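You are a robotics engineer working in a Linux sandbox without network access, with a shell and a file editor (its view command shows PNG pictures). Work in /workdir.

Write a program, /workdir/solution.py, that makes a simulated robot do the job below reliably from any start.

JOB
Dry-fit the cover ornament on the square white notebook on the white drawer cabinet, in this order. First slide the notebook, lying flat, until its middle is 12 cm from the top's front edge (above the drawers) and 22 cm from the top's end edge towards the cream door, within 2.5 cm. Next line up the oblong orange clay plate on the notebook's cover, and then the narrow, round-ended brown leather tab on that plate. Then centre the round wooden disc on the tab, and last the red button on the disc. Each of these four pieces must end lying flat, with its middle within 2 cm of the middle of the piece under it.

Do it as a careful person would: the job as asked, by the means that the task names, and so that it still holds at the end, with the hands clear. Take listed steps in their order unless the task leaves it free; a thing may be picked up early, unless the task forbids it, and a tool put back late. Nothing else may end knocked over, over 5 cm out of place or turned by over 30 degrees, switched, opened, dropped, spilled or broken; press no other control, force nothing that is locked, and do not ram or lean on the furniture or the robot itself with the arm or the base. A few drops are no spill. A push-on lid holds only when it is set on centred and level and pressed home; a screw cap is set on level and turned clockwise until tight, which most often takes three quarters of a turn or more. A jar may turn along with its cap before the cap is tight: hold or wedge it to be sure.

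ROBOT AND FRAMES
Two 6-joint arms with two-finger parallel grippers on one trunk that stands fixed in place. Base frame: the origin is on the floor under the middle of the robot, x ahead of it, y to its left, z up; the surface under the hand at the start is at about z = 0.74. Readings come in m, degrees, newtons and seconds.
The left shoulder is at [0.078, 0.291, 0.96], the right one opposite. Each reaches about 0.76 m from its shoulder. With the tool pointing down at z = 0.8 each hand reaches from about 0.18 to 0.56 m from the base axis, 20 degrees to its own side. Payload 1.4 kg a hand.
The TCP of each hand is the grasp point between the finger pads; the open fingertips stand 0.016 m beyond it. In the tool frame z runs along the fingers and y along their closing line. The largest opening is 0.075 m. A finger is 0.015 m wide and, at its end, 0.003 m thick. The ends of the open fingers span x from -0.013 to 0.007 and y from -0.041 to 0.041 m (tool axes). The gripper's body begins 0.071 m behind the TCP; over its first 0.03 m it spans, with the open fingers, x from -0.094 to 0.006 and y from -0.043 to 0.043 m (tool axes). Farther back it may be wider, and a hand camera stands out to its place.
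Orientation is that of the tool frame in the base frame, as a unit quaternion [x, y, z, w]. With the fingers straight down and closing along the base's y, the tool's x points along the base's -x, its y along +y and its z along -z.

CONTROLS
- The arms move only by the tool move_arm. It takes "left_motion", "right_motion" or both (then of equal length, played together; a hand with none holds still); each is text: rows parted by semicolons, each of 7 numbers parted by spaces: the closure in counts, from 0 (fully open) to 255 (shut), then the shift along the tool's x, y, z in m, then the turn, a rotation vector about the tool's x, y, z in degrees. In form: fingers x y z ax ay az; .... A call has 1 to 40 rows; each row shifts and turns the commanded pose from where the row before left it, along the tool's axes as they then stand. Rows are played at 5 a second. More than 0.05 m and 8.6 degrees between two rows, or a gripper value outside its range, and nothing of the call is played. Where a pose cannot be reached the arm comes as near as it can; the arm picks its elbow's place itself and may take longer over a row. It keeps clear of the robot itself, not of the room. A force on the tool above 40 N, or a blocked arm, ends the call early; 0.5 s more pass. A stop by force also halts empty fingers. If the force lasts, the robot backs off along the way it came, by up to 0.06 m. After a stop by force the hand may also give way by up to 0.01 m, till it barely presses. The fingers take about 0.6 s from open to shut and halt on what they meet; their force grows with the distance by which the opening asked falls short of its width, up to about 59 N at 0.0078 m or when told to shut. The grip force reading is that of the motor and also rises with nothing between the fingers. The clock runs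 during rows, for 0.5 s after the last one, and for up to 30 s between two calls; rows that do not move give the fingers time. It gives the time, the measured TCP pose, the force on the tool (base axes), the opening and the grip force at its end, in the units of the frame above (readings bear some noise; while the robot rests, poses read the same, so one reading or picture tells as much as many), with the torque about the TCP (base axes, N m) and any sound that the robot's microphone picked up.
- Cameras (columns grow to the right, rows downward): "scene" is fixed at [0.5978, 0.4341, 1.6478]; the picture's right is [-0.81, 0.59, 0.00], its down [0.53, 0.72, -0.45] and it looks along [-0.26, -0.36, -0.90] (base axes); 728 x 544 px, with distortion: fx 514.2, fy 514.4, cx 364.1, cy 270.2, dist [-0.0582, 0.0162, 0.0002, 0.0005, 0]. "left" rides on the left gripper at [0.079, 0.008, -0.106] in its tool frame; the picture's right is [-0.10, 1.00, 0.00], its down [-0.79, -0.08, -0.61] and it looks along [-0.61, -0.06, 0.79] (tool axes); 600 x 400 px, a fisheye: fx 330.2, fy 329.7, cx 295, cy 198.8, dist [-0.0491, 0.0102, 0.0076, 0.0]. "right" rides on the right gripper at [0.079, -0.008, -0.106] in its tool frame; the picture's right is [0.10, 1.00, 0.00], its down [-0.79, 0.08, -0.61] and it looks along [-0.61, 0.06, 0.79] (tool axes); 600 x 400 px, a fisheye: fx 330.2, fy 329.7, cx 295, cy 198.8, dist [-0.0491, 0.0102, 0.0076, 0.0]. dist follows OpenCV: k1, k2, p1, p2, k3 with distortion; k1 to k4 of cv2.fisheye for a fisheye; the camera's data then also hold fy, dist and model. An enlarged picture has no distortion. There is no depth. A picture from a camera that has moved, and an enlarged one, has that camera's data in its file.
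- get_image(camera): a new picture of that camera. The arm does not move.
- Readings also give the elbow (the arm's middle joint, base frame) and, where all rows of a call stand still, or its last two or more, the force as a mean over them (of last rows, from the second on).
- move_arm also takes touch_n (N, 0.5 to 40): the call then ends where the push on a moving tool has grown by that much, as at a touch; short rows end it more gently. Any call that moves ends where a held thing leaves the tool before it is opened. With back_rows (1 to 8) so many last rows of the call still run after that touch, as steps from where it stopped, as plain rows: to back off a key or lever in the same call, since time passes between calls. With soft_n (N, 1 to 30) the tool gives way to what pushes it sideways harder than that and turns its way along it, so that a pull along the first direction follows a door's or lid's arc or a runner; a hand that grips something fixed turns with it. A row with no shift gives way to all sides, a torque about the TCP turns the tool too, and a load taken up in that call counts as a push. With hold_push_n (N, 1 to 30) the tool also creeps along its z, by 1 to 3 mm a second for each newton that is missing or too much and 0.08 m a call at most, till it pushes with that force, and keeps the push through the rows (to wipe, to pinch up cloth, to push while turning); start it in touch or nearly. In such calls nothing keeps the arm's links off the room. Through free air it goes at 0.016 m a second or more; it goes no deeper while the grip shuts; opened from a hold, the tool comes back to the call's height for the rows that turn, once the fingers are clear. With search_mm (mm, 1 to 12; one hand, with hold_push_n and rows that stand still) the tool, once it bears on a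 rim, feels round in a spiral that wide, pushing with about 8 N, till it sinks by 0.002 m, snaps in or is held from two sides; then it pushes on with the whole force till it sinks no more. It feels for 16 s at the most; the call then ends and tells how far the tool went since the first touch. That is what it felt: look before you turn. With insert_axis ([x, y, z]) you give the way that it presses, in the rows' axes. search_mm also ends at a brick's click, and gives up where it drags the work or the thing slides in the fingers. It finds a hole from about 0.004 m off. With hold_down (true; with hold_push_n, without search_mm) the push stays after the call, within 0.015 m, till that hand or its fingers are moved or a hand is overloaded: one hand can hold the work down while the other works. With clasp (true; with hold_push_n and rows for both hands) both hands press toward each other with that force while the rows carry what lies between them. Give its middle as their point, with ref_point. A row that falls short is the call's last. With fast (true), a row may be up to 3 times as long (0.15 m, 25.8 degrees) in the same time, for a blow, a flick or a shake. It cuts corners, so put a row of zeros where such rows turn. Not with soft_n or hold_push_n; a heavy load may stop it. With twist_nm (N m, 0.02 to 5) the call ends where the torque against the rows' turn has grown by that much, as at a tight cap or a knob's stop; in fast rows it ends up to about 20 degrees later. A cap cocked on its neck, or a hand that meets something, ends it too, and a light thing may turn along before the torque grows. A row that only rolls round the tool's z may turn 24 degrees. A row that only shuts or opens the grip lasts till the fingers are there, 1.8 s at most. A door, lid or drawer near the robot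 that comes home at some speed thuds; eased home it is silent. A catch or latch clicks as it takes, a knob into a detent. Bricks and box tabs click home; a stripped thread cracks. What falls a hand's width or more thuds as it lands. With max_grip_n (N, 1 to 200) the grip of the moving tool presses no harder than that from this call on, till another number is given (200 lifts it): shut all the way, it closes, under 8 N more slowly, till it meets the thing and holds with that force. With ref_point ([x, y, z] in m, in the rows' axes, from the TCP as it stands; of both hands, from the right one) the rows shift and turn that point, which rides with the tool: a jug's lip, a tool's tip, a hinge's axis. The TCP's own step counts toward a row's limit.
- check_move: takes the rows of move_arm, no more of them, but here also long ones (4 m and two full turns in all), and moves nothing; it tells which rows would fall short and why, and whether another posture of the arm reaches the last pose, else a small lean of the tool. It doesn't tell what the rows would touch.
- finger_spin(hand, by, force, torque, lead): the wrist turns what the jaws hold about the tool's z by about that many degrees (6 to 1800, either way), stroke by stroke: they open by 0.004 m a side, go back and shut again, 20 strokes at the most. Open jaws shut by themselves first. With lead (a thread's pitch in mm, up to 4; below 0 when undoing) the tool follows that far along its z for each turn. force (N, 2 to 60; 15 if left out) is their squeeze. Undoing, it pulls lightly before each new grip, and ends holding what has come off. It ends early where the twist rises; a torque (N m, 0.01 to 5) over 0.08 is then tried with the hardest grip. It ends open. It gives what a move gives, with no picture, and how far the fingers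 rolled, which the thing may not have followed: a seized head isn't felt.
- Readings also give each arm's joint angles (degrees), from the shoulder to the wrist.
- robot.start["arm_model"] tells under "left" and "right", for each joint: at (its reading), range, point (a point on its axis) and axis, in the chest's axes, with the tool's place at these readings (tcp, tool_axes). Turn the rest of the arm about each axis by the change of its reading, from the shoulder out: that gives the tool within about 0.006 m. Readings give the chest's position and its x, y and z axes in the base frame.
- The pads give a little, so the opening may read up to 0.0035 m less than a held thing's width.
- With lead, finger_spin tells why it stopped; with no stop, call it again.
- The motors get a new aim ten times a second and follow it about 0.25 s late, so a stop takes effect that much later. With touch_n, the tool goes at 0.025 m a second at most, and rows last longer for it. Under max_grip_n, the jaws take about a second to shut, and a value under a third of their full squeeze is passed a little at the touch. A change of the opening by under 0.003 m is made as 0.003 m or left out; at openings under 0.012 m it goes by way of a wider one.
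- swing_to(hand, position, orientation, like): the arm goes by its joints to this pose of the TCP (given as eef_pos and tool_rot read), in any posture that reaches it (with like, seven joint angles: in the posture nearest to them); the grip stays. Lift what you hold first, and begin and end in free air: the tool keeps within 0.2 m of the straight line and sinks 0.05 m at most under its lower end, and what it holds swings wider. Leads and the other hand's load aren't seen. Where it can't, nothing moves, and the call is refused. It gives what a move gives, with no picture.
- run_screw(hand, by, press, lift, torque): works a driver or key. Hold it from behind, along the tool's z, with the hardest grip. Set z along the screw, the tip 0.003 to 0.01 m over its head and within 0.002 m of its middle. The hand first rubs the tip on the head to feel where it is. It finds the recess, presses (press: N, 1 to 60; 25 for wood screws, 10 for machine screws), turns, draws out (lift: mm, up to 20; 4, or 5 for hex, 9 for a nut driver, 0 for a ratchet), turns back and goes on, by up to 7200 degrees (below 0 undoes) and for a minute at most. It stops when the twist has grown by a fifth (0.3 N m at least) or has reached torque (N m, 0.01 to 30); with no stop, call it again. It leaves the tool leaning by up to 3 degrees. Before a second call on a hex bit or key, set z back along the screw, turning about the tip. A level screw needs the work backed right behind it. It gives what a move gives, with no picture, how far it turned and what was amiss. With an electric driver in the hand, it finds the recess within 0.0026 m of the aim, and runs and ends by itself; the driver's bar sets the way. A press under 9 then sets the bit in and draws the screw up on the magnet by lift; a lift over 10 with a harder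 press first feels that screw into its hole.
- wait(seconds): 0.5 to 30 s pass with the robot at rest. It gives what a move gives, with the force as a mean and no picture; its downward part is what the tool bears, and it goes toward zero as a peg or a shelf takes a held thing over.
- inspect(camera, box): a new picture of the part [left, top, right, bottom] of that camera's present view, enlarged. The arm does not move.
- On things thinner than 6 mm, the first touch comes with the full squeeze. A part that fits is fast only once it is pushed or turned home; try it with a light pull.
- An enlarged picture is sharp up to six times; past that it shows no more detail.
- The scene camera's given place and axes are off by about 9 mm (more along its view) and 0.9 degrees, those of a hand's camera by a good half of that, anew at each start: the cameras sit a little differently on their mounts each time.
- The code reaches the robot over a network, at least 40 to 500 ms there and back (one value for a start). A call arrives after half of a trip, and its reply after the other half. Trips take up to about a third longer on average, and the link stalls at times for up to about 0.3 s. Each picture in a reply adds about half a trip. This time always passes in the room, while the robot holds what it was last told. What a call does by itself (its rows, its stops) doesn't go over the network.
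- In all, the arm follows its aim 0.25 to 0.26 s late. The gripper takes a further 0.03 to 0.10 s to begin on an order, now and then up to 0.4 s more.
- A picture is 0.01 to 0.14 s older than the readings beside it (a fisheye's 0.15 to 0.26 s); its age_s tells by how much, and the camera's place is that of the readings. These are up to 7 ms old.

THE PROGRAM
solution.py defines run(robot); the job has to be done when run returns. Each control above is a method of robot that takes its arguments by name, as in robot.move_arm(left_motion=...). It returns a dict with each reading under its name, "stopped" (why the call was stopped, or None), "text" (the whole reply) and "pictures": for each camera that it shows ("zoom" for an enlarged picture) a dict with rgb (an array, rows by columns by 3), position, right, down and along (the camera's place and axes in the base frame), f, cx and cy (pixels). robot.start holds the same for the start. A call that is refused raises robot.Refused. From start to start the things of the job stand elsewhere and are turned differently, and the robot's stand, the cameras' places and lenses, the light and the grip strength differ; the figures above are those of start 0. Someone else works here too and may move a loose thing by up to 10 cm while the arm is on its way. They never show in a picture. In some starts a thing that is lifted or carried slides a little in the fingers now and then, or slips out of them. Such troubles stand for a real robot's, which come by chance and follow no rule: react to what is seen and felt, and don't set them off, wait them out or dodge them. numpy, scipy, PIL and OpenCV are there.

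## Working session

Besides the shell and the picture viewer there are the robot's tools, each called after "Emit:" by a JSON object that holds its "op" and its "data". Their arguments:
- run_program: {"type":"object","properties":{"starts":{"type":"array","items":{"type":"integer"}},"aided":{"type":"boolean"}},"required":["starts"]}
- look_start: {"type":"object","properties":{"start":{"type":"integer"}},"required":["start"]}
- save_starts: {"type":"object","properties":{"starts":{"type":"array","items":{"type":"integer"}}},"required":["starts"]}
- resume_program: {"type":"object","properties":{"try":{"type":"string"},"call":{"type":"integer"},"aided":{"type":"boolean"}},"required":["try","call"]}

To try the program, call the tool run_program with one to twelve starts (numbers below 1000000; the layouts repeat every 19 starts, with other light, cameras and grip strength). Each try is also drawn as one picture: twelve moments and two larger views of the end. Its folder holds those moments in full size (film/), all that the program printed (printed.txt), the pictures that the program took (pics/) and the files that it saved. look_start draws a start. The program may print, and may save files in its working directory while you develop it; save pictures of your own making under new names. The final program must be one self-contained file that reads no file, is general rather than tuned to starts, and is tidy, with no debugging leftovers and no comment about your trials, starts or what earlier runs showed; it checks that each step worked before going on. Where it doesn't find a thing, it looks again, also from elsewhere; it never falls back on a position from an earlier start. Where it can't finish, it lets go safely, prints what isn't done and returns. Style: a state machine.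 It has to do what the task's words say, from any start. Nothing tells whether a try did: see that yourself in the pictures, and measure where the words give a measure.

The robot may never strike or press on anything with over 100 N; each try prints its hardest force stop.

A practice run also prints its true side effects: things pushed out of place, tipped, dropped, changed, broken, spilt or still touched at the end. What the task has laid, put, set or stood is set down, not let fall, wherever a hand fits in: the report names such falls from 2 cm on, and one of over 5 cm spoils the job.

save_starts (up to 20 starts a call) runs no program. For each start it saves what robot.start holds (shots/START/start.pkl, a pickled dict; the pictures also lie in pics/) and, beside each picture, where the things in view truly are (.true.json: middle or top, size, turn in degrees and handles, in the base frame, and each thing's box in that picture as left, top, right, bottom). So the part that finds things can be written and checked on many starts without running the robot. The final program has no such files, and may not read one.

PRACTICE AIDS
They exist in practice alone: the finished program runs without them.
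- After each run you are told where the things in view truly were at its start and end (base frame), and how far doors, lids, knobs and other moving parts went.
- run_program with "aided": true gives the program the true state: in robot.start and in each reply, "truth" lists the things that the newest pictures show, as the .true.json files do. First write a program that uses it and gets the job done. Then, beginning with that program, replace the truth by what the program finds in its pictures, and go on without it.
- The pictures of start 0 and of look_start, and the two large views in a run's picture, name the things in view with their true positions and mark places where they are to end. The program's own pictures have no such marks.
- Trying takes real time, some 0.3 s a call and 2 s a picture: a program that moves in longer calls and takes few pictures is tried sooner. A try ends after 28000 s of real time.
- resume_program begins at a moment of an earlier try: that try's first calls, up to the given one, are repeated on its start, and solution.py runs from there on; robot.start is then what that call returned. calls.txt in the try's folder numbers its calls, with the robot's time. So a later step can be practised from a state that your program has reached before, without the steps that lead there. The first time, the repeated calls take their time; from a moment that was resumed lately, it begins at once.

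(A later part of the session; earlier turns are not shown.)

```bash
cd /workdir/dev; cat p4_job.py
```

```text
# ---------------------------------------------------------------------------------------------
# The job
# ---------------------------------------------------------------------------------------------
# Where to look from: the hand, its fingertips' place, and its yaw and tilt in degrees.
VIEWPOINTS = (
    ("right", (0.36, -0.19, 0.92), 0, 0),
    ("left", (0.45, 0.04, 0.91), 50, 5),
    ("left", (0.42, 0.14, 0.91), -50, 0),
    ("left", (0.34, 0.10, 0.92), 0, 0),
    ("right", (0.42, -0.04, 0.90), 20, 10),
    ("scene", None, 0, 0),
    ("right", (0.30, -0.10, 0.91), 0, 0),
    ("right", (0.44, -0.14, 0.90), 0, 10),
    ("left", (0.43, 0.00, 0.90), -20, 10),
    ("right", (0.40, -0.18, 0.92), 60, 0),
    ("left", (0.46, 0.20, 0.91), 0, 10),
    ("left", (0.30, 0.22, 0.91), 20, 0),
    ("left", (0.44, 0.12, 0.90), 80, 0),
)
MOST_TRIES, MOST_SURVEYS, MOST_INSPECTIONS = 9, 6, 45
GOOD_ENOUGH = 0.018  # a step that has been done is taken up again only beyond this
HOVER = 0.014
STROKE = 0.11  # the longest slide between two looks
FINGER_ROOM = 0.007  # between an open finger and the piece, where nothing is in the way

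# How to get at a thing: the hand's tilt, its yaw at the thing and at the goal, its opening, and
# the place of the fingertips from the thing's middle.
Plan = namedtuple("Plan", "arm tilt yaw end_yaw gap offset")


class State(Enum):
    SURVEY = auto()
    CHOOSE = auto()
    INSPECT = auto()
    SLIDE = auto()
    APPROACH = auto()
    GRASP = auto()
    MISSED = auto()
    CARRY = auto()
    PLACE = auto()
    CHECK = auto()
    FINISH = auto()
    GIVE_UP = auto()
    END = auto()


class Job:
    """Each state is the method of its name, which returns the next state."""

    def __init__(self, robot):
        self.robot, self.world = robot, World()
        self.arms = {side: Arm(robot, self.world, side) for side in SIDES}
        self.arm = self.arms["right"]
        self.done, self.tries = set(), Counter()
        self.subject = None  # the thing that is being moved
        self.spot = None  # where it goes, if that isn't its place in the stack
        self.plan = None
        self.inspected = None  # the subject and the arm, if that arm has just had a close look
        self.origin = None  # where the piece in the hand was taken from
        self.hold = None  # that piece's underside in tool axes, and its yaw from the hand's

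    def run(self):
        state = State.SURVEY
        while state is not State.END:
            try:
                state = getattr(self, state.name.lower())()
            except self.robot.Refused as refusal:
                print(f"Refused: {refusal}")
                state = State.END if state is State.GIVE_UP else State.GIVE_UP

    # ----- States -----
    def survey(self):
        """Looks from one viewpoint after another till every thing has been found."""
        self.tries["survey"] += 1
        if self.tries["survey"] > MOST_SURVEYS:
            return State.GIVE_UP
        for side, tip, yaw, tilt in VIEWPOINTS:
            arm = self.arms.get(side)
            if arm and (self.unsure() or arm.mount is None):
                self.use(arm).set_gap(MAX_GAP)
                arm.travel(np.array(tip), hand_axes(*np.radians([yaw, tilt])))
                self.world.observe(arm.view(), self.unsure())
            elif self.unsure():
                self.arm.park()
                picture = self.robot.get_image(camera=side)["pictures"][side]
                self.world.observe(View(picture, side), self.unsure())
        return State.CHOOSE

    def choose(self):
        """Takes up the first step that doesn't hold. Nothing is touched without a close look."""
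        inspected, self.inspected = self.inspected, None
        if any(name not in self.world.known for name in SHAPES):
            return State.SURVEY
        step = next((name for name in STACK if not self.holds(name)), None)
        self.done = set(STACK[:STACK.index(step)] if step else STACK)
        if step is None:
            return State.FINISH
        action = self.prepare(step)
        if action is State.GIVE_UP or self.tries[step] >= MOST_TRIES:
            return State.GIVE_UP
        if inspected != (self.subject, self.plan.arm):
            return State.INSPECT
        self.tries[step] += 1
        return action

    def inspect(self):
        """Brings the planned hand over the subject and looks at it."""
        self.tries["inspect"] += 1
        if self.tries["inspect"] > MOST_INSPECTIONS:
            return State.GIVE_UP
        self.use(self.plan.arm)
        if self.overlook(self.plan.yaw, []):
            self.inspected = self.subject, self.arm
        return State.CHOOSE

    def slide(self):
        """Presses the fingertips on the subject and draws it along the top."""
        name, plan, world = self.subject, self.plan, self.world
        self.arm.set_gap(plan.gap)
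        place, surface = world[name][:2] + plan.offset, world.upper_face(name)
        axes = hand_axes(plan.yaw, plan.tilt)
        self.arm.go(np.append(place, surface + 2 * HOVER), axes)
        self.arm.settle(np.append(place, surface + HOVER), axes)
        if abs(self.arm.lower(place, surface)) < 0.01:
            shift = self.stroke(plan)
            self.arm.drag(shift, push=19 + self.tries[name] if name == "notebook" else 8)
            for moved in (name, *world.riders(name)):
                world.shift(moved, shift, sigma=0.01 + 0.15 * np.linalg.norm(shift))
        self.arm.rise(surface + 0.04)
        return State.CHECK

    def approach(self):
        """Brings the open fingers just over the piece, which must still lie where it was seen."""
        name, world = self.subject, self.world
        self.arm.set_gap(self.plan.gap)
        self.arm.go(*self.grasp_pose(2 * HOVER))
        for _ in range(3):
            before = world[name]
            self.arm.settle(*self.grasp_pose(HOVER))
            seen = name in world.observe(self.arm.view(), [name])
            if not seen or self.has_moved(before):
                self.arm.rise(world.upper_face(name) + 0.06)
                return State.CHOOSE if seen else State.CHECK
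            if np.linalg.norm((self.grasp_pose(HOVER)[0] - self.arm.tip)[:2]) < 0.002:
                break
        return State.GRASP

    def grasp(self):
        """Sets the fingertips down beside the piece, closes them and checks their opening."""
        name, arm = self.subject, self.arm
        self.origin = self.world[name]
        if arm.lower(self.grasp_pose(0.0)[0][:2], self.origin[2]) < 0.012:
            arm.set_gap(0.0)
            if abs(arm.gap + 0.001 - SHAPES[name].width) < 0.004:
                point = arm.axes.T @ np.append(self.origin[:2] - arm.tip[:2], arm.lowest - arm.tip[2])
                self.hold = point * [1, 0, 1], 0.0
                self.world.forget(name)
                return State.CARRY
            self.release(self.plan.gap)
        arm.rise(self.origin[2] + 0.05)
        return State.MISSED

    def missed(self):
        """Looks at a piece that wasn't caught. It is squeezed out on the side where its middle was."""
        if self.overlook(self.arm.yaw, self.done):
            escape = (self.world[self.subject] - self.origin)[:2] @ heading(self.plan.yaw)
            if 0.004 < abs(escape) < 0.04:
                self.arm.lead += 0.003 * np.sign(escape)
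        return State.CHOOSE

    def carry(self):
        """Takes the piece low over the cabinet to just above its target, and lines it up there."""
        arm, world = self.arm, self.world
        under = STACK[STACK.index(self.subject) - 1] if self.spot is None else None
        height = max(world.upper_face("notebook") + 0.018, self.origin[2] + HOVER,
                     self.target()[2] + 0.006)
        arm.rise(height)
        seen = set()
        for pose in self.carrying_poses(height, lambda: under in seen or under is None):
            if not self.holding():
                return self.lost_hold()
            arm.go(*pose)
            seen |= self.look_holding(under)
        for _ in range(4):
            if not self.holding():
                return self.lost_hold()
            if under and not (under in seen and all(map(self.holds, self.done))):
                return self.put_back(None if under in seen else under)
            arm.settle(*self.place_pose(HOVER))
            self.look_holding(under)
            if np.linalg.norm((self.place_pose(HOVER)[0] - arm.tip)[:2]) < 0.003:
                break
        return State.PLACE

    def place(self):
        """Lowers the piece till it bears, lets go and rises."""
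        if not self.holding():
            return self.lost_hold()
        surface = self.target()[2]
        self.arm.lower(self.place_pose(0.0)[0][:2], surface)
        for name in self.done & set(PIECES):
            self.world.loosen(name, [0.002, 0.002, 0.0, 0.03])
        pose = self.carried_pose()
        self.world.put(self.subject, [*pose[:2], surface, pose[3]], sigma=0.006)
        self.release(self.arm.gap + 0.012)
        self.arm.rise(surface + 0.05)
        return State.CHECK

    def check(self):
        """Looks at what has just been handled, and at the rest of the stack."""
        if self.subject != "notebook":
            self.overlook(self.arm.yaw, self.done)
        elif self.subject not in self.measure_notebook([self.subject]):
            self.world.forget(self.subject)
        return State.CHOOSE

    def finish(self):
        """Checks the whole job once more and takes the hands away."""
        seen = self.measure_notebook(STACK)
        if "button" not in seen:
            self.world.forget("button")
        if not all(map(self.holds, STACK)):
            return State.CHOOSE
        self.arm.park()
        print("Done: the notebook is in its place, with plate, tab, disc and button stacked on it.")
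        return State.END

    def give_up(self):
        """Sets down what the hand holds, takes the hands away and says what isn't done."""
        lost = [name for name in SHAPES if name not in self.world.known]
        undone = [name for name in STACK if not self.holds(name)]
        print(f"Not done: {', '.join(undone)} not in place."
              + (f" Not found: {', '.join(lost)}." if lost else ""))
        if self.hold is not None:
            place = self.arm.tip[:2]
            self.arm.lower(place, self.world.resting_height(self.subject, place))
            self.release(self.arm.gap + 0.009)
        self.arm.park()
        return State.END

    # ----- Goals -----
    def goal(self, name):
        """The pose in which a thing is to end; its yaw counts up to its symmetry."""
        world = self.world
        if name == "notebook":
            corner = world["corner"]
            place = corner[:2] + turn(corner[3]) @ [FROM_FRONT_EDGE, -FROM_END_EDGE]
            return np.array([*place, TOP_Z, world[name][3]])
        under = STACK[STACK.index(name) - 1]
        return world[under] + [0.0, 0.0, SHAPES[under].height, 0.0]

    def target(self):
        """The pose to which the subject is going."""
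        if self.spot is None:
            return self.goal(self.subject)
        return np.array([*self.spot, self.world.resting_height(self.subject, self.spot),
                         self.world[self.subject][3]])

    def yaw_period(self, name):
        """The turns that leave a piece lined up with the thing under it; 0 for any."""
        return {"plate": np.pi / 2, "tab": np.pi}.get(name, 0.0)

    def holds(self, name):
        """Whether a step's result is there. The demand eases with each try, inside the job's own."""
        before = STACK[STACK.index(name) - 1] if name in PIECES else "corner"
        if name not in self.world.known or before not in self.world.known:
            return False
        error, period = self.world[name] - self.goal(name), self.yaw_period(name)
        limit = GOOD_ENOUGH if name in self.done else min(0.007 + 0.002 * self.tries[name], 0.016)
        return (np.linalg.norm(error[:2]) < limit
                and (not period or abs(wrap(error[3], period)) < 15 * limit))

    def unsure(self):
        """The things still to be found. White on white has to be seen twice."""
        return [name for name in SHAPES
                if self.world.known.get(name, 0) < (1 if name in PIECES else 2)]

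    # ----- Plans -----
    def prepare(self, step):
        """Sets subject, spot and plan for a step, or for clearing its way; returns the next move."""
        way = self.route() if step == "notebook" else self.goal(step)[None, :2]
        blocker = self.blocker(step, way)
        self.subject, self.spot, self.plan = blocker or step, None, None
        if blocker:
            self.spot = self.free_spot(blocker, step, way)
        elif step == "notebook":
            self.spot = way[len(way) // 2]
        if self.subject in PIECES:
            if not blocker or self.spot is not None:
                self.plan = self.best_plan(self.grasps())
            if self.plan:
                return State.APPROACH
            if self.world[self.subject][2] < TOP_Z + 0.005:
                self.spot = self.free_spot(self.subject, step, way, drawn=True)
        if self.spot is not None:
            self.plan = self.best_plan(self.presses())
        return State.SLIDE if self.plan else State.GIVE_UP

    def neighbours(self, name):
        """The things that a thing may run into: neither under it nor on it."""
        world = self.world
        return [other for other in STACK if other != name and other not in world.riders(name)
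                and world.upper_face(other) > world[name][2] + 0.001]

    def route(self):
        """Points along the notebook's way, which bends at its middle point to pass the pieces."""
        pose, goal = self.world["notebook"], self.goal("notebook")[:2]
        bends = grid_round((pose[:2] + goal) / 2, np.abs(pose[:2] - goal) / 2 + 0.02, 0.015)
        bends = np.vstack([goal, bends.reshape(-1, 2)])[:, None]
        shares = np.linspace(0, 1, 7)[:, None]
        ways = np.hstack([pose[:2] + shares * (bends - pose[:2]),
                          bends + shares[1:] * (goal - bends)])
        steps = np.linalg.norm(np.diff(ways, axis=1), axis=2)
        cost = steps.sum(axis=1) + 0.04 * (np.arange(len(ways)) > 0)
        for other in self.neighbours("notebook"):
            room = clearance("notebook", pose, ways[:, 1:], other, self.world[other])
            cost += (steps * np.square(np.maximum(0.025 - room, 0) / 0.012)).sum(axis=1)
        return ways[cost.argmin()]

    def blocker(self, step, way):
        """A later piece that lies in a step's way."""
        world = self.world
        for other in STACK[STACK.index(step) + 1:]:
            room = clearance(step, self.goal(step), way, other, world[other])
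            if other not in world.riders(step) and room.min() < -0.004:
                return other
        return None

    def free_spot(self, name, step, way, drawn=False):
        """The nearest place on the top for a piece that is clear of the others and of a step's way.
        If it is to be drawn there, it also comes nearer to the robot and meets nothing."""
        world, pose = self.world, self.world[name]
        places = grid_round(pose[:2], (0.2, 0.2), 0.015).reshape(-1, 2)
        spread = np.array([world[other][:2] for other in STACK])
        free = ((world.inside_top(places) > 0.05) & (places[:, 0] < spread[:, 0].max())
                & (places[:, 1] > spread[:, 1].min() - 0.01))
        distance = np.linalg.norm(places - pose[:2], axis=1)
        for other in set(STACK) - {name}:
            free &= clearance(name, pose, places, other, world[other]) > 0.025
            if drawn:
                lines = pose[:2] + np.linspace(0, 1, 6)[:, None, None] * (places - pose[:2])
                room = clearance(name, pose, lines, other, world[other])
                free &= room.min(axis=0) > np.minimum(room[0] - 0.002, 0.005)
        for place in way if step != name else ():
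            free &= clearance(name, pose, places, step, np.append(place, world[step][2:])) > 0.025
        free &= distance > 0.025
        cost = distance + places[:, 0] * (0.9 if drawn else 0.3)
        return places[free][cost[free].argmin()] if free.any() else None

    def grasps(self):
        """Ways to pinch the subject, each as a penalty and a plan still without arm and tilt."""
        name, world = self.subject, self.world
        pose, goal, shape = world[name], self.target(), SHAPES[name]
        period = self.yaw_period(name)
        yaws = pose[3] + np.pi * np.arange(2) if period else np.radians(np.arange(-90, 91, 15))
        end_yaws = (wrap(goal[3] + np.arange(0, 2 * np.pi, period), 2 * np.pi) if period else [None])
        for yaw in wrap(yaws, 2 * np.pi):
            sideways = heading(yaw + np.pi / 2)
            rooms = [self.finger_room(yaw, sign * sideways) for sign in (-1, 1)]
            if min(rooms) >= 0.0015:
                for end_yaw in end_yaws:
                    yield (4000 * (FINGER_ROOM - min(rooms)),
                           Plan(None, None, yaw, end_yaw, shape.width + sum(rooms),
                                sideways * (rooms[1] - rooms[0]) / 2))

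    def finger_room(self, yaw, outward):
        """How far from the subject a finger can stand on this side, on the top and touching nothing."""
        name, world = self.subject, self.world
        pose = world[name]
        edge = pose[:2] + outward * SHAPES[name].width / 2
        for room in np.arange(FINGER_ROOM, 0.001, -0.001):
            finger = edge + outward * room + np.outer([-0.008, 0.0, 0.014], heading(yaw))
            heights = {other: world.upper_face(other) - pose[2] for other in self.neighbours(name)}
            if world.inside_top(finger[1]) > 0.002 and all(
                    distance_to(other, world[other], finger).min() > room + 0.003 + 0.2 * height
                    for other, height in heights.items() if height > SHAPES[name].height / 3):
                return room
        return 0.0

    def presses(self):
        """Ways to set the fingertips on the subject, beside whatever lies on it."""
        name, world, width = self.subject, self.world, SHAPES[self.subject].width
        gaps = (0.04, MAX_GAP) if name == "notebook" else (width / 3,)
        for yaw, back, gap in product(np.radians(range(-90, 91, 10)), (0, 0.1, 0.2, 0.3), gaps):
            plan = Plan(None, None, yaw, yaw, gap, -back * width * heading(yaw))
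            if all(distance_to(other, world[other], self.fingertips(plan)).min() > 0.005
                   for other in world.riders(name)):
                yield 20 * (back + gap) - 120 * np.linalg.norm(self.stroke(plan)), plan

    def fingertips(self, plan):
        return (self.world[self.subject][:2] + plan.offset
                + np.outer([-0.5, 0.5], plan.gap * heading(plan.yaw + np.pi / 2)))

    def stroke(self, plan):
        """The next shift towards the spot: one that leaves slipping fingertips on the subject."""
        pose = self.world[self.subject]
        distance = np.linalg.norm(self.spot - pose[:2])
        way = (self.spot - pose[:2]) / distance
        for length in min(distance, STROKE) * np.arange(1.0, 0.2, -0.1):
            slipped = self.fingertips(plan) + (0.008 + 0.55 * length) * way
            if distance_to(self.subject, pose, slipped).max() < 0:
                break
        return length * way

    def best_plan(self, options):
        """The option that an arm reaches at both ends with the least tilt and the straightest wrist."""
        pose, goal, candidates = self.world[self.subject], self.target(), []
        for penalty, plan in options:
            for arm in self.arms.values():
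                end_yaw = arm.bearing(goal) if plan.end_yaw is None else plan.end_yaw
                askew = abs(plan.yaw - arm.bearing(pose)) + abs(end_yaw - arm.bearing(goal))
                cost = penalty + 6 * askew + 8 * abs(end_yaw - plan.yaw) + 3 * (arm is not self.arm)
                for tilt in range(0, 36, 5):
                    chosen = plan._replace(arm=arm, tilt=np.radians(tilt), end_yaw=end_yaw)
                    candidates.append((cost + tilt, chosen))
        for _, plan in sorted(candidates, key=lambda candidate: candidate[0]):
            if all(plan.arm.reaches(np.append(end[:2] + plan.offset, end[2] + 0.04),
                                    hand_axes(yaw, plan.tilt))
                   for end, yaw in ((pose, plan.yaw), (goal, plan.end_yaw))):
                return plan
        return None

    # ----- Looks -----
    def use(self, arm):
        """Makes this arm the working one, with the other out of its way."""
        for other in self.arms.values():
            if other is not arm:
                other.park()
        self.arm = arm
        return arm

    def overlook(self, yaw, others):
        """Looks at the subject from a hand's breadth above it; if that fails, it counts as lost."""
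        name, world = self.subject, self.world
        self.arm.set_gap(MAX_GAP)
        for twist, distance in ((0.0, 0.09), (-0.45, 0.11)):
            axes = hand_axes(yaw + twist, self.plan.tilt)
            spot = np.append(world[name][:2] - 0.03 * heading(yaw + twist), world.upper_face(name))
            self.arm.travel(spot - distance * axes[:, 2], axes)
            if name in world.observe(self.arm.view(), [name, *others]):
                return True
        if not world.riders(name):
            world.forget(name)
        return name in world.known

    def has_moved(self, before):
        change, symmetry = self.world[self.subject] - before, SHAPES[self.subject].symmetry_deg
        return (np.linalg.norm(change[:2]) > 0.015
                or (symmetry and abs(wrap(change[3], np.radians(symmetry))) > 0.15))

    def measure_notebook(self, wanted):
        """Looks at the notebook together with both edges of the top, from two sides."""
        arm, seen = self.use(self.arms["left"]), set()
        arm.set_gap(MAX_GAP)
        for inset, yaw in (((0.12, -0.24), 45), ((0.10, -0.11), -45)):
            corner = self.world["corner"]
            arm.travel(np.append(corner[:2] + turn(corner[3]) @ inset, 0.91),
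                       hand_axes(corner[3] + np.radians(yaw), 0.0))
            seen |= self.world.observe(arm.view(), wanted)
        return seen

    def look_holding(self, under):
        """Sees how the piece sits in the fingers, and what lies about."""
        name, arm, world = self.subject, self.arm, self.world
        if not self.holding():
            return set()
        view = arm.view()
        found = world.find_near(view, name, self.carried_pose(), held=True)
        if found is not None:
            self.hold = arm.axes.T @ (found.pose[:3] - arm.tip), found.pose[3] - arm.yaw
        view.hide(name, self.carried_pose(), world[arm.side])
        return world.observe(view, [under] if under in PIECES else [])

    # ----- Handling -----
    def grasp_pose(self, above):
        """The fingertips' pose over the subject, `above` its upper face."""
        pose, plan, period = self.world[self.subject], self.plan, self.yaw_period(self.subject)
        yaw = plan.yaw + (wrap(pose[3] - plan.yaw, np.pi) if period else 0.0)
        place = pose[:2] + plan.offset + plan.arm.lead * heading(yaw)
        return (np.append(place, self.world.upper_face(self.subject) + above),
                hand_axes(yaw, plan.tilt))

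    def place_pose(self, above):
        """The fingertips' pose that has the held piece lined up `above` its target."""
        goal, plan, period = self.target(), self.plan, self.yaw_period(self.subject)
        point, twist = self.hold
        yaw = plan.end_yaw + (wrap(goal[3] - twist - plan.end_yaw, period) if period else 0.0)
        axes = hand_axes(yaw, plan.tilt)
        return np.append(goal[:2] - (axes @ point)[:2], goal[2] + above), axes

    def carrying_poses(self, height, target_seen):
        """The way to the target: beside it, where the camera sees past the fingers, and over it."""
        tip, axes = self.place_pose(HOVER)
        ahead, sideways = turn(self.plan.end_yaw).T
        ahead = ahead * (-0.04 if self.subject == "plate" else 0.01)
        near = np.copysign(0.07, sideways @ (self.arm.tip - tip)[:2]) * sideways
        above = max(2 * HOVER, height - self.target()[2])
        if np.linalg.norm((self.arm.tip - tip)[:2]) > 0.08:
            yield np.append(tip[:2] + ahead + near, height + 0.003), axes
        self.arm.rise(self.target()[2] + above)
        yield self.place_pose(above)
        for aside in (-near, near):
            if not target_seen():
                yield np.append(tip[:2] + ahead + aside, self.target()[2] + above), axes
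                yield self.place_pose(above)

    def carried_pose(self):
        point, twist = self.hold
        return np.append(self.arm.tip + self.arm.axes @ point, self.arm.yaw + twist)

    def holding(self):
        return self.arm.gap > SHAPES[self.subject].width / 2

    def release(self, gap):
        self.hold = None
        self.arm.ease()
        self.arm.set_gap(gap)

    def lost_hold(self):
        """The piece has left the fingers: it is looked for under them."""
        pose = self.carried_pose()
        pose[2] = self.world.resting_height(self.subject, pose[:2])
        self.world.put(self.subject, pose, sigma=0.025)
        self.hold = None
        self.arm.rise(self.arm.lowest + 0.03)
        return State.CHECK

    def put_back(self, missing):
        """The stack isn't as it was: the piece goes back to where it came from."""
        self.world.forget(missing)
        self.spot, self.plan = self.origin[:2], self.plan._replace(end_yaw=self.plan.yaw)
        self.origin = self.carried_pose() - [0.0, 0.0, HOVER, 0.0]
        return State.CARRY


def run(robot):
    Job(robot).run()
```

```bash
cd /workdir/dev; cat p2_vision.py
```

```text
# ---------------------------------------------------------------------------------------------
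# Seeing
# ---------------------------------------------------------------------------------------------
CELL = 0.002  # grid of the coarse search
DIRECTIONS = 16
SEARCH_MIDDLE, SEARCH_HALF = np.array([0.50, -0.08]), np.array([0.27, 0.46])
# In a hand camera's pixels: how far below a finger's point, and its least and most width there.
FINGER_WIDTHS = ((2, 5.0, 10.0), (8, 10.0, 16.5), (16, 16.0, 25.0))

# Edge points of one thing in one picture: their indices in its outline, their heights above its
# underside, their pixels and their normals in the picture.
Marks = namedtuple("Marks", "index height pixels normals")
# A sighting is `sure` if it shows so much of a thing that it counts against what was known before.
Sighting = namedtuple("Sighting", "pose marks sure")


def sample(image, pixels, border=0.0):
    pixels = pixels.astype(np.float32)
    return cv2.remap(image, pixels[..., 0], pixels[..., 1], cv2.INTER_LINEAR, borderValue=border)


def contrast(name, inside, outside):
    """The step in Lab colour across an edge, in units of a clear edge of that thing."""
    step = inside - outside
    if name == "notebook":  # lighter and less pink than its sides, its shadow and the cabinet
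        return (step[..., 0] - step[..., 1]) / 3.0
    return np.sqrt(np.square(step).sum(axis=-1)) / (18.0 if name == "corner" else 14.0)


class View:
    """One picture with its camera. An `offset` shifts that camera and turns it about `pivot`."""

    def __init__(self, picture, camera, pivot=None):
        self.picture, self.camera = picture, camera
        self.centre = np.array(picture["position"], float)
        self.pivot = self.centre.copy() if pivot is None else pivot
        self.axes = rot(rotvec(np.array([picture[k] for k in ("right", "down", "along")]).T))
        self.focal = np.array([picture["f"], picture.get("fy", picture["f"])])
        self.middle = np.array([picture["cx"], picture["cy"]])
        self.dist = np.array(picture.get("dist", np.zeros(5)), float)
        rgb = cv2.GaussianBlur(picture["rgb"].astype(np.float32), (0, 0), 0.8)
        self.glare = (rgb.min(axis=2) > 249).astype(np.float32)
        rgb /= self.white(rgb)
        self.lab = cv2.cvtColor(np.clip(0.8 * rgb, 0, 1), cv2.COLOR_RGB2Lab)
        hue, self.saturation, self.value = cv2.split(cv2.cvtColor(rgb, cv2.COLOR_RGB2HSV))
        self.hue = wrap(hue, 360)
        robot = ((self.value < 0.45) & (self.saturation * self.value < 0.11)
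                 & (self.saturation < 0.6)).astype(np.uint8)
        robot = cv2.morphologyEx(robot, cv2.MORPH_OPEN, np.ones((5, 5)))
        self.hidden = cv2.dilate(robot, np.ones((5, 5))).astype(np.float32)

    def white(self, rgb):
        """The colour of the cabinet's top in this picture."""
        spots = np.mgrid[0.33:0.70:0.01, -0.30:0.20:0.01, TOP_Z:TOP_Z + 0.5].reshape(3, -1).T
        colours = sample(rgb, self.project(spots, np.zeros(6))[None])[0]
        colours = colours[colours.min(axis=1) > np.maximum(0.65 * colours.max(axis=1), 70)]
        if len(colours) < 30:
            return np.percentile(rgb.reshape(-1, 3), 90, axis=0).astype(np.float32) + 1
        light = colours.sum(axis=1)
        return np.median(colours[light >= np.median(light)], axis=0)

    def eye(self, offset):
        return self.pivot + offset[:3] + rot(offset[3:]) @ (self.centre - self.pivot)

    def project(self, points, offset):
        local = (points - self.eye(offset)) @ (rot(offset[3:]) @ self.axes)
        across = np.maximum(np.hypot(local[..., 0], local[..., 1]), 1e-9)
        angle, k = np.minimum(np.arctan2(across, local[..., 2]), 1.4), self.dist
        if self.picture.get("model") == "fisheye":
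            radius = angle * np.polyval([*k[3::-1], 1.0], angle ** 2)
        else:
            radius = np.tan(angle) * np.polyval([k[4], k[1], k[0], 1.0], np.tan(angle) ** 2)
        return local[..., :2] * (radius / across)[..., None] * self.focal + self.middle

    def fisheye_ray(self, pixel):
        plane = (pixel - self.middle) / self.focal
        angle = radius = np.linalg.norm(plane)
        for _ in range(8):
            angle = radius / np.polyval([*self.dist[3::-1], 1.0], angle ** 2)
        return self.axes @ np.append(np.sin(angle) * plane / radius, np.cos(angle))

    def likeness(self, name):
        """For each pixel, from 0 to 1: could it be the colour of this thing?"""
        shape = SHAPES[name]
        low, high = shape.value
        fit = ramp(self.value, low - 0.1, low) * ramp(self.value, high + 0.08, high)
        if shape.hue is None:
            return fit * ramp(self.saturation, 0.30, 0.18)
        low, high = shape.hue
        return (fit * ramp(self.saturation, 0.15, 0.30)
                * ramp(self.hue, low - 5, low) * ramp(self.hue, high + 5, high))

    def hide(self, name, pose, offset):
        """Masks a thing, so that the edges it covers don't count against the things under it."""
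        points = placed_outline(name, pose)[0]
        solid = np.vstack([np.insert(points, 2, pose[2] + h, axis=1)
                           for h in (0.0, SHAPES[name].height)])
        hull = cv2.convexHull(self.project(solid, offset).round().astype(np.int32))
        cv2.fillConvexPoly(self.hidden, hull, 1.0)

    def edge_levels(self, name, points, normals, offset):
        """The height at which each outline point shows as an edge, and whether it shows at all."""
        facing = ((self.eye(offset)[:2] - points) * normals).sum(axis=-1)
        if name == "corner":  # the top's edges stand out only against the floor beyond them
            return np.zeros(facing.shape), facing < -0.02
        own_sides = name in ("plate", "button")  # their sides have the colour of their faces
        height = np.where(own_sides & (facing > 0), 0.0, SHAPES[name].height)
        return height, np.ones(facing.shape, bool)

    def match(self, name, offset, middle, half, z, yaws, bias=0.0):
        """The pose within `half` of `middle`, at height z, where the outline meets most edges.
        `bias` is the share of its score that a place at the rim of that area loses."""
        points, normals = OUTLINES[name]
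        pad = int(np.linalg.norm(points, axis=1).max() / CELL) + 2
        nx, ny = (np.asarray(half) / CELL).astype(int)
        grid = grid_round(middle, (CELL * (nx + pad), CELL * (ny + pad)), CELL)
        stack = np.dstack([self.lab, self.likeness(name)])
        layers = {}
        for height in {0.0, SHAPES[name].height}:
            pixels = self.project(np.insert(grid, 2, z + height, axis=2), offset)
            layers[height] = (cv2.GaussianBlur(sample(stack, pixels), (0, 0), 0.6),
                              sample(self.hidden, pixels, 1.0))
        span = 1.6 if name in PIECES else 2.3
        votes = np.zeros((DIRECTIONS, *grid.shape[:2]), np.float32)
        for k in range(DIRECTIONS):
            normal = heading(2 * np.pi * k / DIRECTIONS)
            heights, shown = self.edge_levels(name, grid, normal, offset)
            for height, (colour, hidden) in layers.items():
                use = shown & (heights == height)
                if use.any():
                    inside, outside = (self.shifted(colour, s * normal) for s in (-span, span))
                    use &= sum(self.shifted(hidden, s * normal) for s in (-span, span)) < 0.2
                    edge = ramp(contrast(name, inside[..., :3], outside[..., :3]), 0.25, 1.0)
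                    votes[k] += use * (inside[..., 3] * edge - 0.35)
        favour = 1 - bias * np.square((grid[pad:-pad, pad:-pad] - middle) / half).sum(axis=-1)
        best, best_pose = 0.0, None
        for yaw in yaws:
            cells = np.round(points @ turn(yaw).T / CELL).astype(int) + pad
            angles = np.arctan2(normals[:, 1], normals[:, 0]) + yaw
            bins = np.round(angles * DIRECTIONS / (2 * np.pi)).astype(int) % DIRECTIONS
            score = np.zeros((2 * nx + 1, 2 * ny + 1), np.float32)
            for (i, j), k in zip(cells, bins):
                score += votes[k, i:i + 2 * nx + 1, j:j + 2 * ny + 1]
            score = favour * cv2.GaussianBlur(score, (0, 0), 0.8) / len(points)
            if score.max() > best:
                i, j = np.unravel_index(score.argmax(), score.shape)
                best, best_pose = score.max(), np.array([*grid[i + pad, j + pad], z, yaw])
        return best, best_pose

    @staticmethod
    def shifted(layer, cells):
        matrix = np.array([[1.0, 0.0, -cells[1]], [0.0, 1.0, -cells[0]]])
        return cv2.warpAffine(layer, matrix, layer.shape[1::-1], borderMode=cv2.BORDER_REPLICATE)

    def marks(self, name, pose, offset, reach):
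        """The edges within `reach` of the outline, and how many outline points are in sight."""
        points, normals = placed_outline(name, pose)
        height, shown = self.edge_levels(name, points, normals, offset)
        pixels, out, along = (
            self.project(np.column_stack([points + step, pose[2] + height]), offset)
            for step in (0.0, 0.001 * normals, 0.001 * normals @ turn(np.pi / 2)))
        along = along - pixels
        along /= np.maximum(np.linalg.norm(along, axis=1, keepdims=True), 1e-9)
        across = along @ turn(np.pi / 2)
        per_mm = ((out - pixels) * across).sum(axis=1)
        across *= np.sign(per_mm)[:, None]
        limit = np.maximum(np.abs(per_mm) * reach * 1000, 2.0)[:, None]
        steps = np.arange(-15.0, 15.1, 0.5)
        lines = pixels[:, None] + steps[:, None] * across[:, None]
        lab = np.mean([sample(self.lab, lines + s * along[:, None]) for s in (-2, 0, 2)], axis=0)
        hidden = sample(self.hidden, lines, 1.0) > 0.1
        near = np.abs(steps) <= limit
        shown &= ~(hidden & (np.abs(steps) <= 3)).any(axis=1)
        shown &= sample(self.glare, lines[:, np.abs(steps) <= 4]).min(axis=1) < 0.5
        inside = np.roll(sample(self.likeness(name), lines), 5, axis=1)
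        sharp, clear = (contrast(name, np.roll(lab, n, axis=1), np.roll(lab, -n, axis=1)) * inside
                        for n in (2, 4))
        usable = near & (np.abs(steps) <= 12) & ~hidden & ~np.roll(hidden, -4, axis=1)
        peaks = usable & (sharp >= np.roll(sharp, 1, axis=1)) & (sharp >= np.roll(sharp, -1, axis=1))
        score = peaks * np.sqrt(np.maximum(sharp, 0)) * np.exp(-0.7 * (steps / limit) ** 2)
        rows, best = np.arange(len(points)), score.argmax(axis=1)
        index = np.flatnonzero(shown & (score[rows, best] > 0) & (clear[rows, best] > 0.45))
        before, peak, after = (sharp[index, best[index] + i] for i in (-1, 0, 1))
        shift = steps[best[index]] + 0.25 * (before - after) / (before - 2 * peak + after - 1e-6)
        found = pixels[index] + shift[:, None] * across[index]
        return Marks(index, height[index], found, across[index]), shown.sum()

    def misfit(self, name, marks, pose, offset):
        """How far the outline lies from its marks, in units of an edge's usual error."""
        points = placed_outline(name, pose)[0][marks.index]
        points = np.column_stack([points, pose[2] + marks.height])
        usual = np.hypot(0.85, 0.00045 * self.focal[0] / np.linalg.norm(points - self.centre, axis=1))
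        return ((self.project(points, offset) - marks.pixels) * marks.normals).sum(axis=1) / usual

    def finger_point(self, near):
        """The pixel of the finger's point near a pixel, if it stands out against a light ground."""
        scale, size, middle = 3, np.array([61, 91]), near + [0, 10]
        patch = cv2.getRectSubPix(self.value, tuple(size), tuple(middle))
        patch = cv2.resize(patch, None, fx=scale, fy=scale)
        dark, light = np.percentile(patch, [5, 75])
        labels = cv2.connectedComponents((patch < (dark + light) / 2).astype(np.uint8))[1]
        low = labels[-1][labels[-1] > 0]
        if light - dark < 0.4 or len(low) == 0:
            return None
        ys, xs = np.nonzero(labels == np.bincount(low).argmax())
        top = ys.min()
        tapers = all(least < np.count_nonzero(ys == top + depth * scale) / scale < most
                     for depth, least, most in FINGER_WIDTHS)
        if top < 3 * scale or not tapers:
            return None
        point = np.array([xs[ys < top + 2 * scale].mean(), top])
        return middle + (point - 1) / scale - (size - 1) / 2


class World:
    """A Kalman filter over the cameras' offsets and the things' poses (x, y, underside, yaw)."""

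    ANYWHERE = (0.05, 0.05, 0.0003, 0.5)

    def __init__(self):
        self.slot, size = {}, 0
        for name in (*SIDES, "scene", *SHAPES):
            self.slot[name] = slice(size, size + (4 if name in SHAPES else 6))
            size = self.slot[name].stop
        self.mean, self.cov = np.zeros(size), np.eye(size) * 1e-8
        for side in SIDES:
            self.loosen(side, [0.006] * 3 + [0.05] * 3)
        self.loosen("scene", [0.012] * 3 + [0.016] * 3)
        self.known = {}  # for each thing with a known place, how often it has been seen there

    def __getitem__(self, name):
        return self.mean[self.slot[name]].copy()

    def loosen(self, name, sigma):
        self.cov[self.slot[name], self.slot[name]] += np.diag(np.square(sigma))

    def put(self, name, pose, sigma=0.01):
        """Notes that a thing has been brought to about this pose."""
        self.mean, self.cov = self.reset(self.mean, self.cov, name, pose,
                                         [sigma, sigma, 0.0003, 10 * sigma])
        self.known[name] = 1

    def shift(self, name, shift, sigma):
        """Notes that a thing has been slid by about this much."""
        self.mean[self.slot[name]][:2] += shift
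        self.loosen(name, [sigma, sigma, 0.0, 10 * sigma])

    def forget(self, name):
        self.known.pop(name, None)

    def reset(self, mean, cov, name, pose, sigma):
        mean, cov, slot = mean.copy(), cov.copy(), self.slot[name]
        cov[slot, :] = cov[:, slot] = 0.0
        mean[slot], cov[slot, slot] = pose, np.diag(np.square(sigma))
        return mean, cov

    def upper_face(self, name):
        return self[name][2] + SHAPES[name].height

    def resting_height(self, name, place):
        """The height of what a thing with its middle at this place lies on."""
        earlier = STACK[:STACK.index(name)] if name in STACK else ()
        return max([TOP_Z] + [self.upper_face(other) for other in earlier if other in self.known
                              and distance_to(other, self[other], place) < 0])

    def riders(self, name):
        """The pieces that lie on a thing."""
        return [other for other in STACK[STACK.index(name) + 1:] if other in self.known
                and distance_to(name, self[name], self[other][:2]) < 0]

    def inside_top(self, points):
        """How far plane points lie inside the top's front edge and end edge."""
        corner = self["corner"]
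        return ((points - corner[:2]) @ turn(corner[3]) * [1, -1]).min(axis=-1)

    def observe(self, view, wanted=()):
        """Takes in a picture and returns the things seen; `wanted` ones are sought all over it."""
        for name in set(self.known) - {"corner"}:
            self.loosen(name, [0.0004, 0.0004, 0.0, 0.004])
        sightings = {}
        for name in (*STACK[::-1], "corner"):
            found = self.find_near(view, name, self[name]) if name in self.known else None
            covered = name in STACK and name in self.known and any(
                np.linalg.norm((sightings[other].pose - self[other])[:2]) < 0.015
                for other in self.riders(name) if other in sightings)
            if name in wanted and not covered and not (found and found.sure):
                found = self.find_anywhere(view, name) or found
            if found:
                sightings[name] = found
            if name in STACK and (found or name in self.known):
                view.hide(name, found.pose if found else self[name], self[view.camera])
        seen = self.fuse(view, sightings)
        for name in PIECES:
            pose = self[name]
            z = self.resting_height(name, pose[:2])
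            if name in self.known and abs(z - pose[2]) > 0.0015:
                self.put(name, [*pose[:2], z, pose[3]], sigma=0.004)
        return seen

    def find_near(self, view, name, pose, held=False):
        spread = np.sqrt(np.diag(self.cov))
        camera, own = spread[self.slot[view.camera]], spread[self.slot[name]]
        lever = np.linalg.norm(pose[:3] - view.pivot)
        doubt = np.linalg.norm([camera[:3].max(), lever * camera[3:].max(), own[:2].max()])
        half = min(0.008 + 2 * doubt, 0.06)
        count = 0 if SHAPES[name].symmetry_deg == 0 else 2 if own[3] < 0.05 else 5
        yaws = pose[3] + np.radians(4 if name in PIECES else 2.5) * np.arange(-count, count + 1)
        guess = view.match(name, self[view.camera], pose[:2], [half, half], pose[2], yaws, 0.4)[1]
        return self.refine(view, name, guess, held)

    def find_anywhere(self, view, name):
        offset, symmetry = self[view.camera], SHAPES[name].symmetry_deg
        step = 7.5 if name in PIECES else 3.0
        yaws = np.radians(np.arange(-15, 16, step) if name == "corner"
                          else np.arange(-symmetry / 2, symmetry / 2, step) if symmetry else [0.0])
        guesses = [view.match(name, offset, SEARCH_MIDDLE, SEARCH_HALF, TOP_Z, yaws)]
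        if name in PIECES and "notebook" in self.known:
            guesses.append(view.match(name, offset, self["notebook"][:2], [0.08, 0.08],
                                      self.upper_face("notebook") + 0.004, yaws))
        for score, guess in sorted(guesses, key=lambda g: -g[0]):
            if score > 0:
                place, z = self.landing(name, view.eye(offset), guess)
                guess = view.match(name, offset, place, [0.012, 0.012], z, yaws)[1]
                found = self.refine(view, name, guess)
                if found and found.sure and self.on_cabinet(view, name, found.pose):
                    return found
        return None

    def landing(self, name, eye, pose):
        """Where a thing comes to rest on its line of sight from `eye`: its place and its height."""
        line = pose[:3] + SHAPES[name].height * UP - eye
        for z in sorted({TOP_Z, *(self.upper_face(n) for n in self.known)}, reverse=True):
            place = (eye + line * (z + SHAPES[name].height - eye[2]) / line[2])[:2]
            if self.resting_height(name, place) >= z:
                break
        return place, self.resting_height(name, place)

    def on_cabinet(self, view, name, pose):
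        """Whether a thing at this pose is seen from above, on the cabinet, with white round it."""
        if name == "corner":
            return True
        sight = view.centre - pose[:3]
        if (sight[2] < 0.55 * np.linalg.norm(sight)
                or ("corner" in self.known and self.inside_top(pose[:2]) < -0.02)):
            return False
        points, normals = placed_outline(name, pose)
        pixels = view.project(np.insert(points + 0.02 * normals, 2, TOP_Z, axis=1),
                              self[view.camera])[None]
        return pose[2] > TOP_Z + 0.01 or sample(view.likeness("corner"), pixels).mean() > 0.35

    def refine(self, view, name, guess, held=False):
        """Fits one thing to the picture from a guess; returns the sighting if it is a sound one."""
        if guess is None:
            return None
        prior = self.reset(self.mean, self.cov, name, guess, [0.02, 0.02, 0.002, 0.3])
        if held:  # it moves with the camera, so it says nothing about where that is
            prior = self.reset(*prior, view.camera, self[view.camera], [1e-4] * 6)
        state, slot, camera = prior[0], self.slot[name], self.slot[view.camera]
        for reach in (0.005, 0.003, 0.002, 0.002):
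            marks, in_sight = view.marks(name, state[slot], state[camera], reach)
            if len(marks.index) < 10:
                return None
            state = self.solve(view, {name: marks}, *prior, state, spread=reach * 500)[0]
        good = np.abs(view.misfit(name, marks, state[slot], state[camera])) < 1.3
        marks = Marks(*(column[good] for column in marks))
        normals = OUTLINES[name][1]
        weakest_way = np.linalg.eigvalsh(normals[marks.index].T @ normals[marks.index])[0]
        fixed = weakest_way >= 0.08 * len(normals)
        if (good.sum() < 0.25 * len(normals) or not (fixed or name == "notebook")
                or good.sum() < (0.72 if name in PIECES else 0.5) * in_sight):
            return None
        pose = state[slot].copy()
        pose[2] = pose[2] if held else guess[2]
        sure = fixed and good.sum() >= (0.5 if name == "corner" else 0.66) * len(normals)
        return Sighting(pose, marks, sure)

    def solve(self, view, marks, mean, cov, state, spread=np.inf):
        """Gauss-Newton over prior and marks: the new state, its information and its cost."""
        prior = np.linalg.inv(cov)
        for _ in range(3):
            information, pull = prior.copy(), prior @ (mean - state)
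            cost = (state - mean) @ prior @ (state - mean)
            for name, found in marks.items():
                index = np.r_[self.slot[name], self.slot[view.camera]]
                trials = state[index] + 1e-5 * np.eye(11, 10, -1)
                error, *moved = (view.misfit(name, found, x[:4], x[4:]) for x in trials)
                slope = (np.array(moved) - error).T / 1e-5
                weight = 12.0 / len(error) / (1 + (error / spread) ** 2)
                information[np.ix_(index, index)] += slope.T @ (weight[:, None] * slope)
                pull[index] -= slope.T @ (weight * error)
                cost += 12.0 * np.mean(np.square(error))
            state = state + np.linalg.solve(information, pull)
        return state, information, cost

    def fuse(self, view, sightings):
        """Updates the filter and returns the sightings that it took. Where one doesn't fit, the
        thing is taken to have been moved if the sighting is sure; if not, that is dropped."""
        start = self.mean.copy()
        for name, found in sightings.items():
            period, yaw = np.radians(SHAPES[name].symmetry_deg), self.slot[name].stop - 1
            old_turn = wrap(self.mean[yaw] - found.pose[3], period) if period else 0.0
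            self.mean[yaw], start[self.slot[name]] = found.pose[3] + old_turn, found.pose

        def taken(odd):
            return {name for name, found in sightings.items() if found.sure or name not in odd}

        def attempt(odd):
            prior = self.mean, self.cov
            for name in odd & taken(odd):
                prior = self.reset(*prior, name, sightings[name].pose, self.ANYWHERE)
            marks = {name: sightings[name].marks for name in sorted(taken(odd))}
            return self.solve(view, marks, *prior, start)

        odd = set(sightings) - set(self.known)
        result = attempt(odd)
        while result[2] > 24 and set(sightings) - odd:
            options = {name: attempt(odd | {name}) for name in sorted(set(sightings) - odd)}
            name = min(options, key=lambda n: options[n][2] + 8 * sightings[n].sure
                       + 30 * (n == "corner" and sightings[n].sure))
            if options[name][2] > result[2] - 20:
                break
            odd.add(name)
            result = options[name]
        self.mean, self.cov = result[0], np.linalg.inv(result[1])
        for name in taken(odd):
            self.known[name] = 1 if name in odd else self.known[name] + 1
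        return taken(odd)
```

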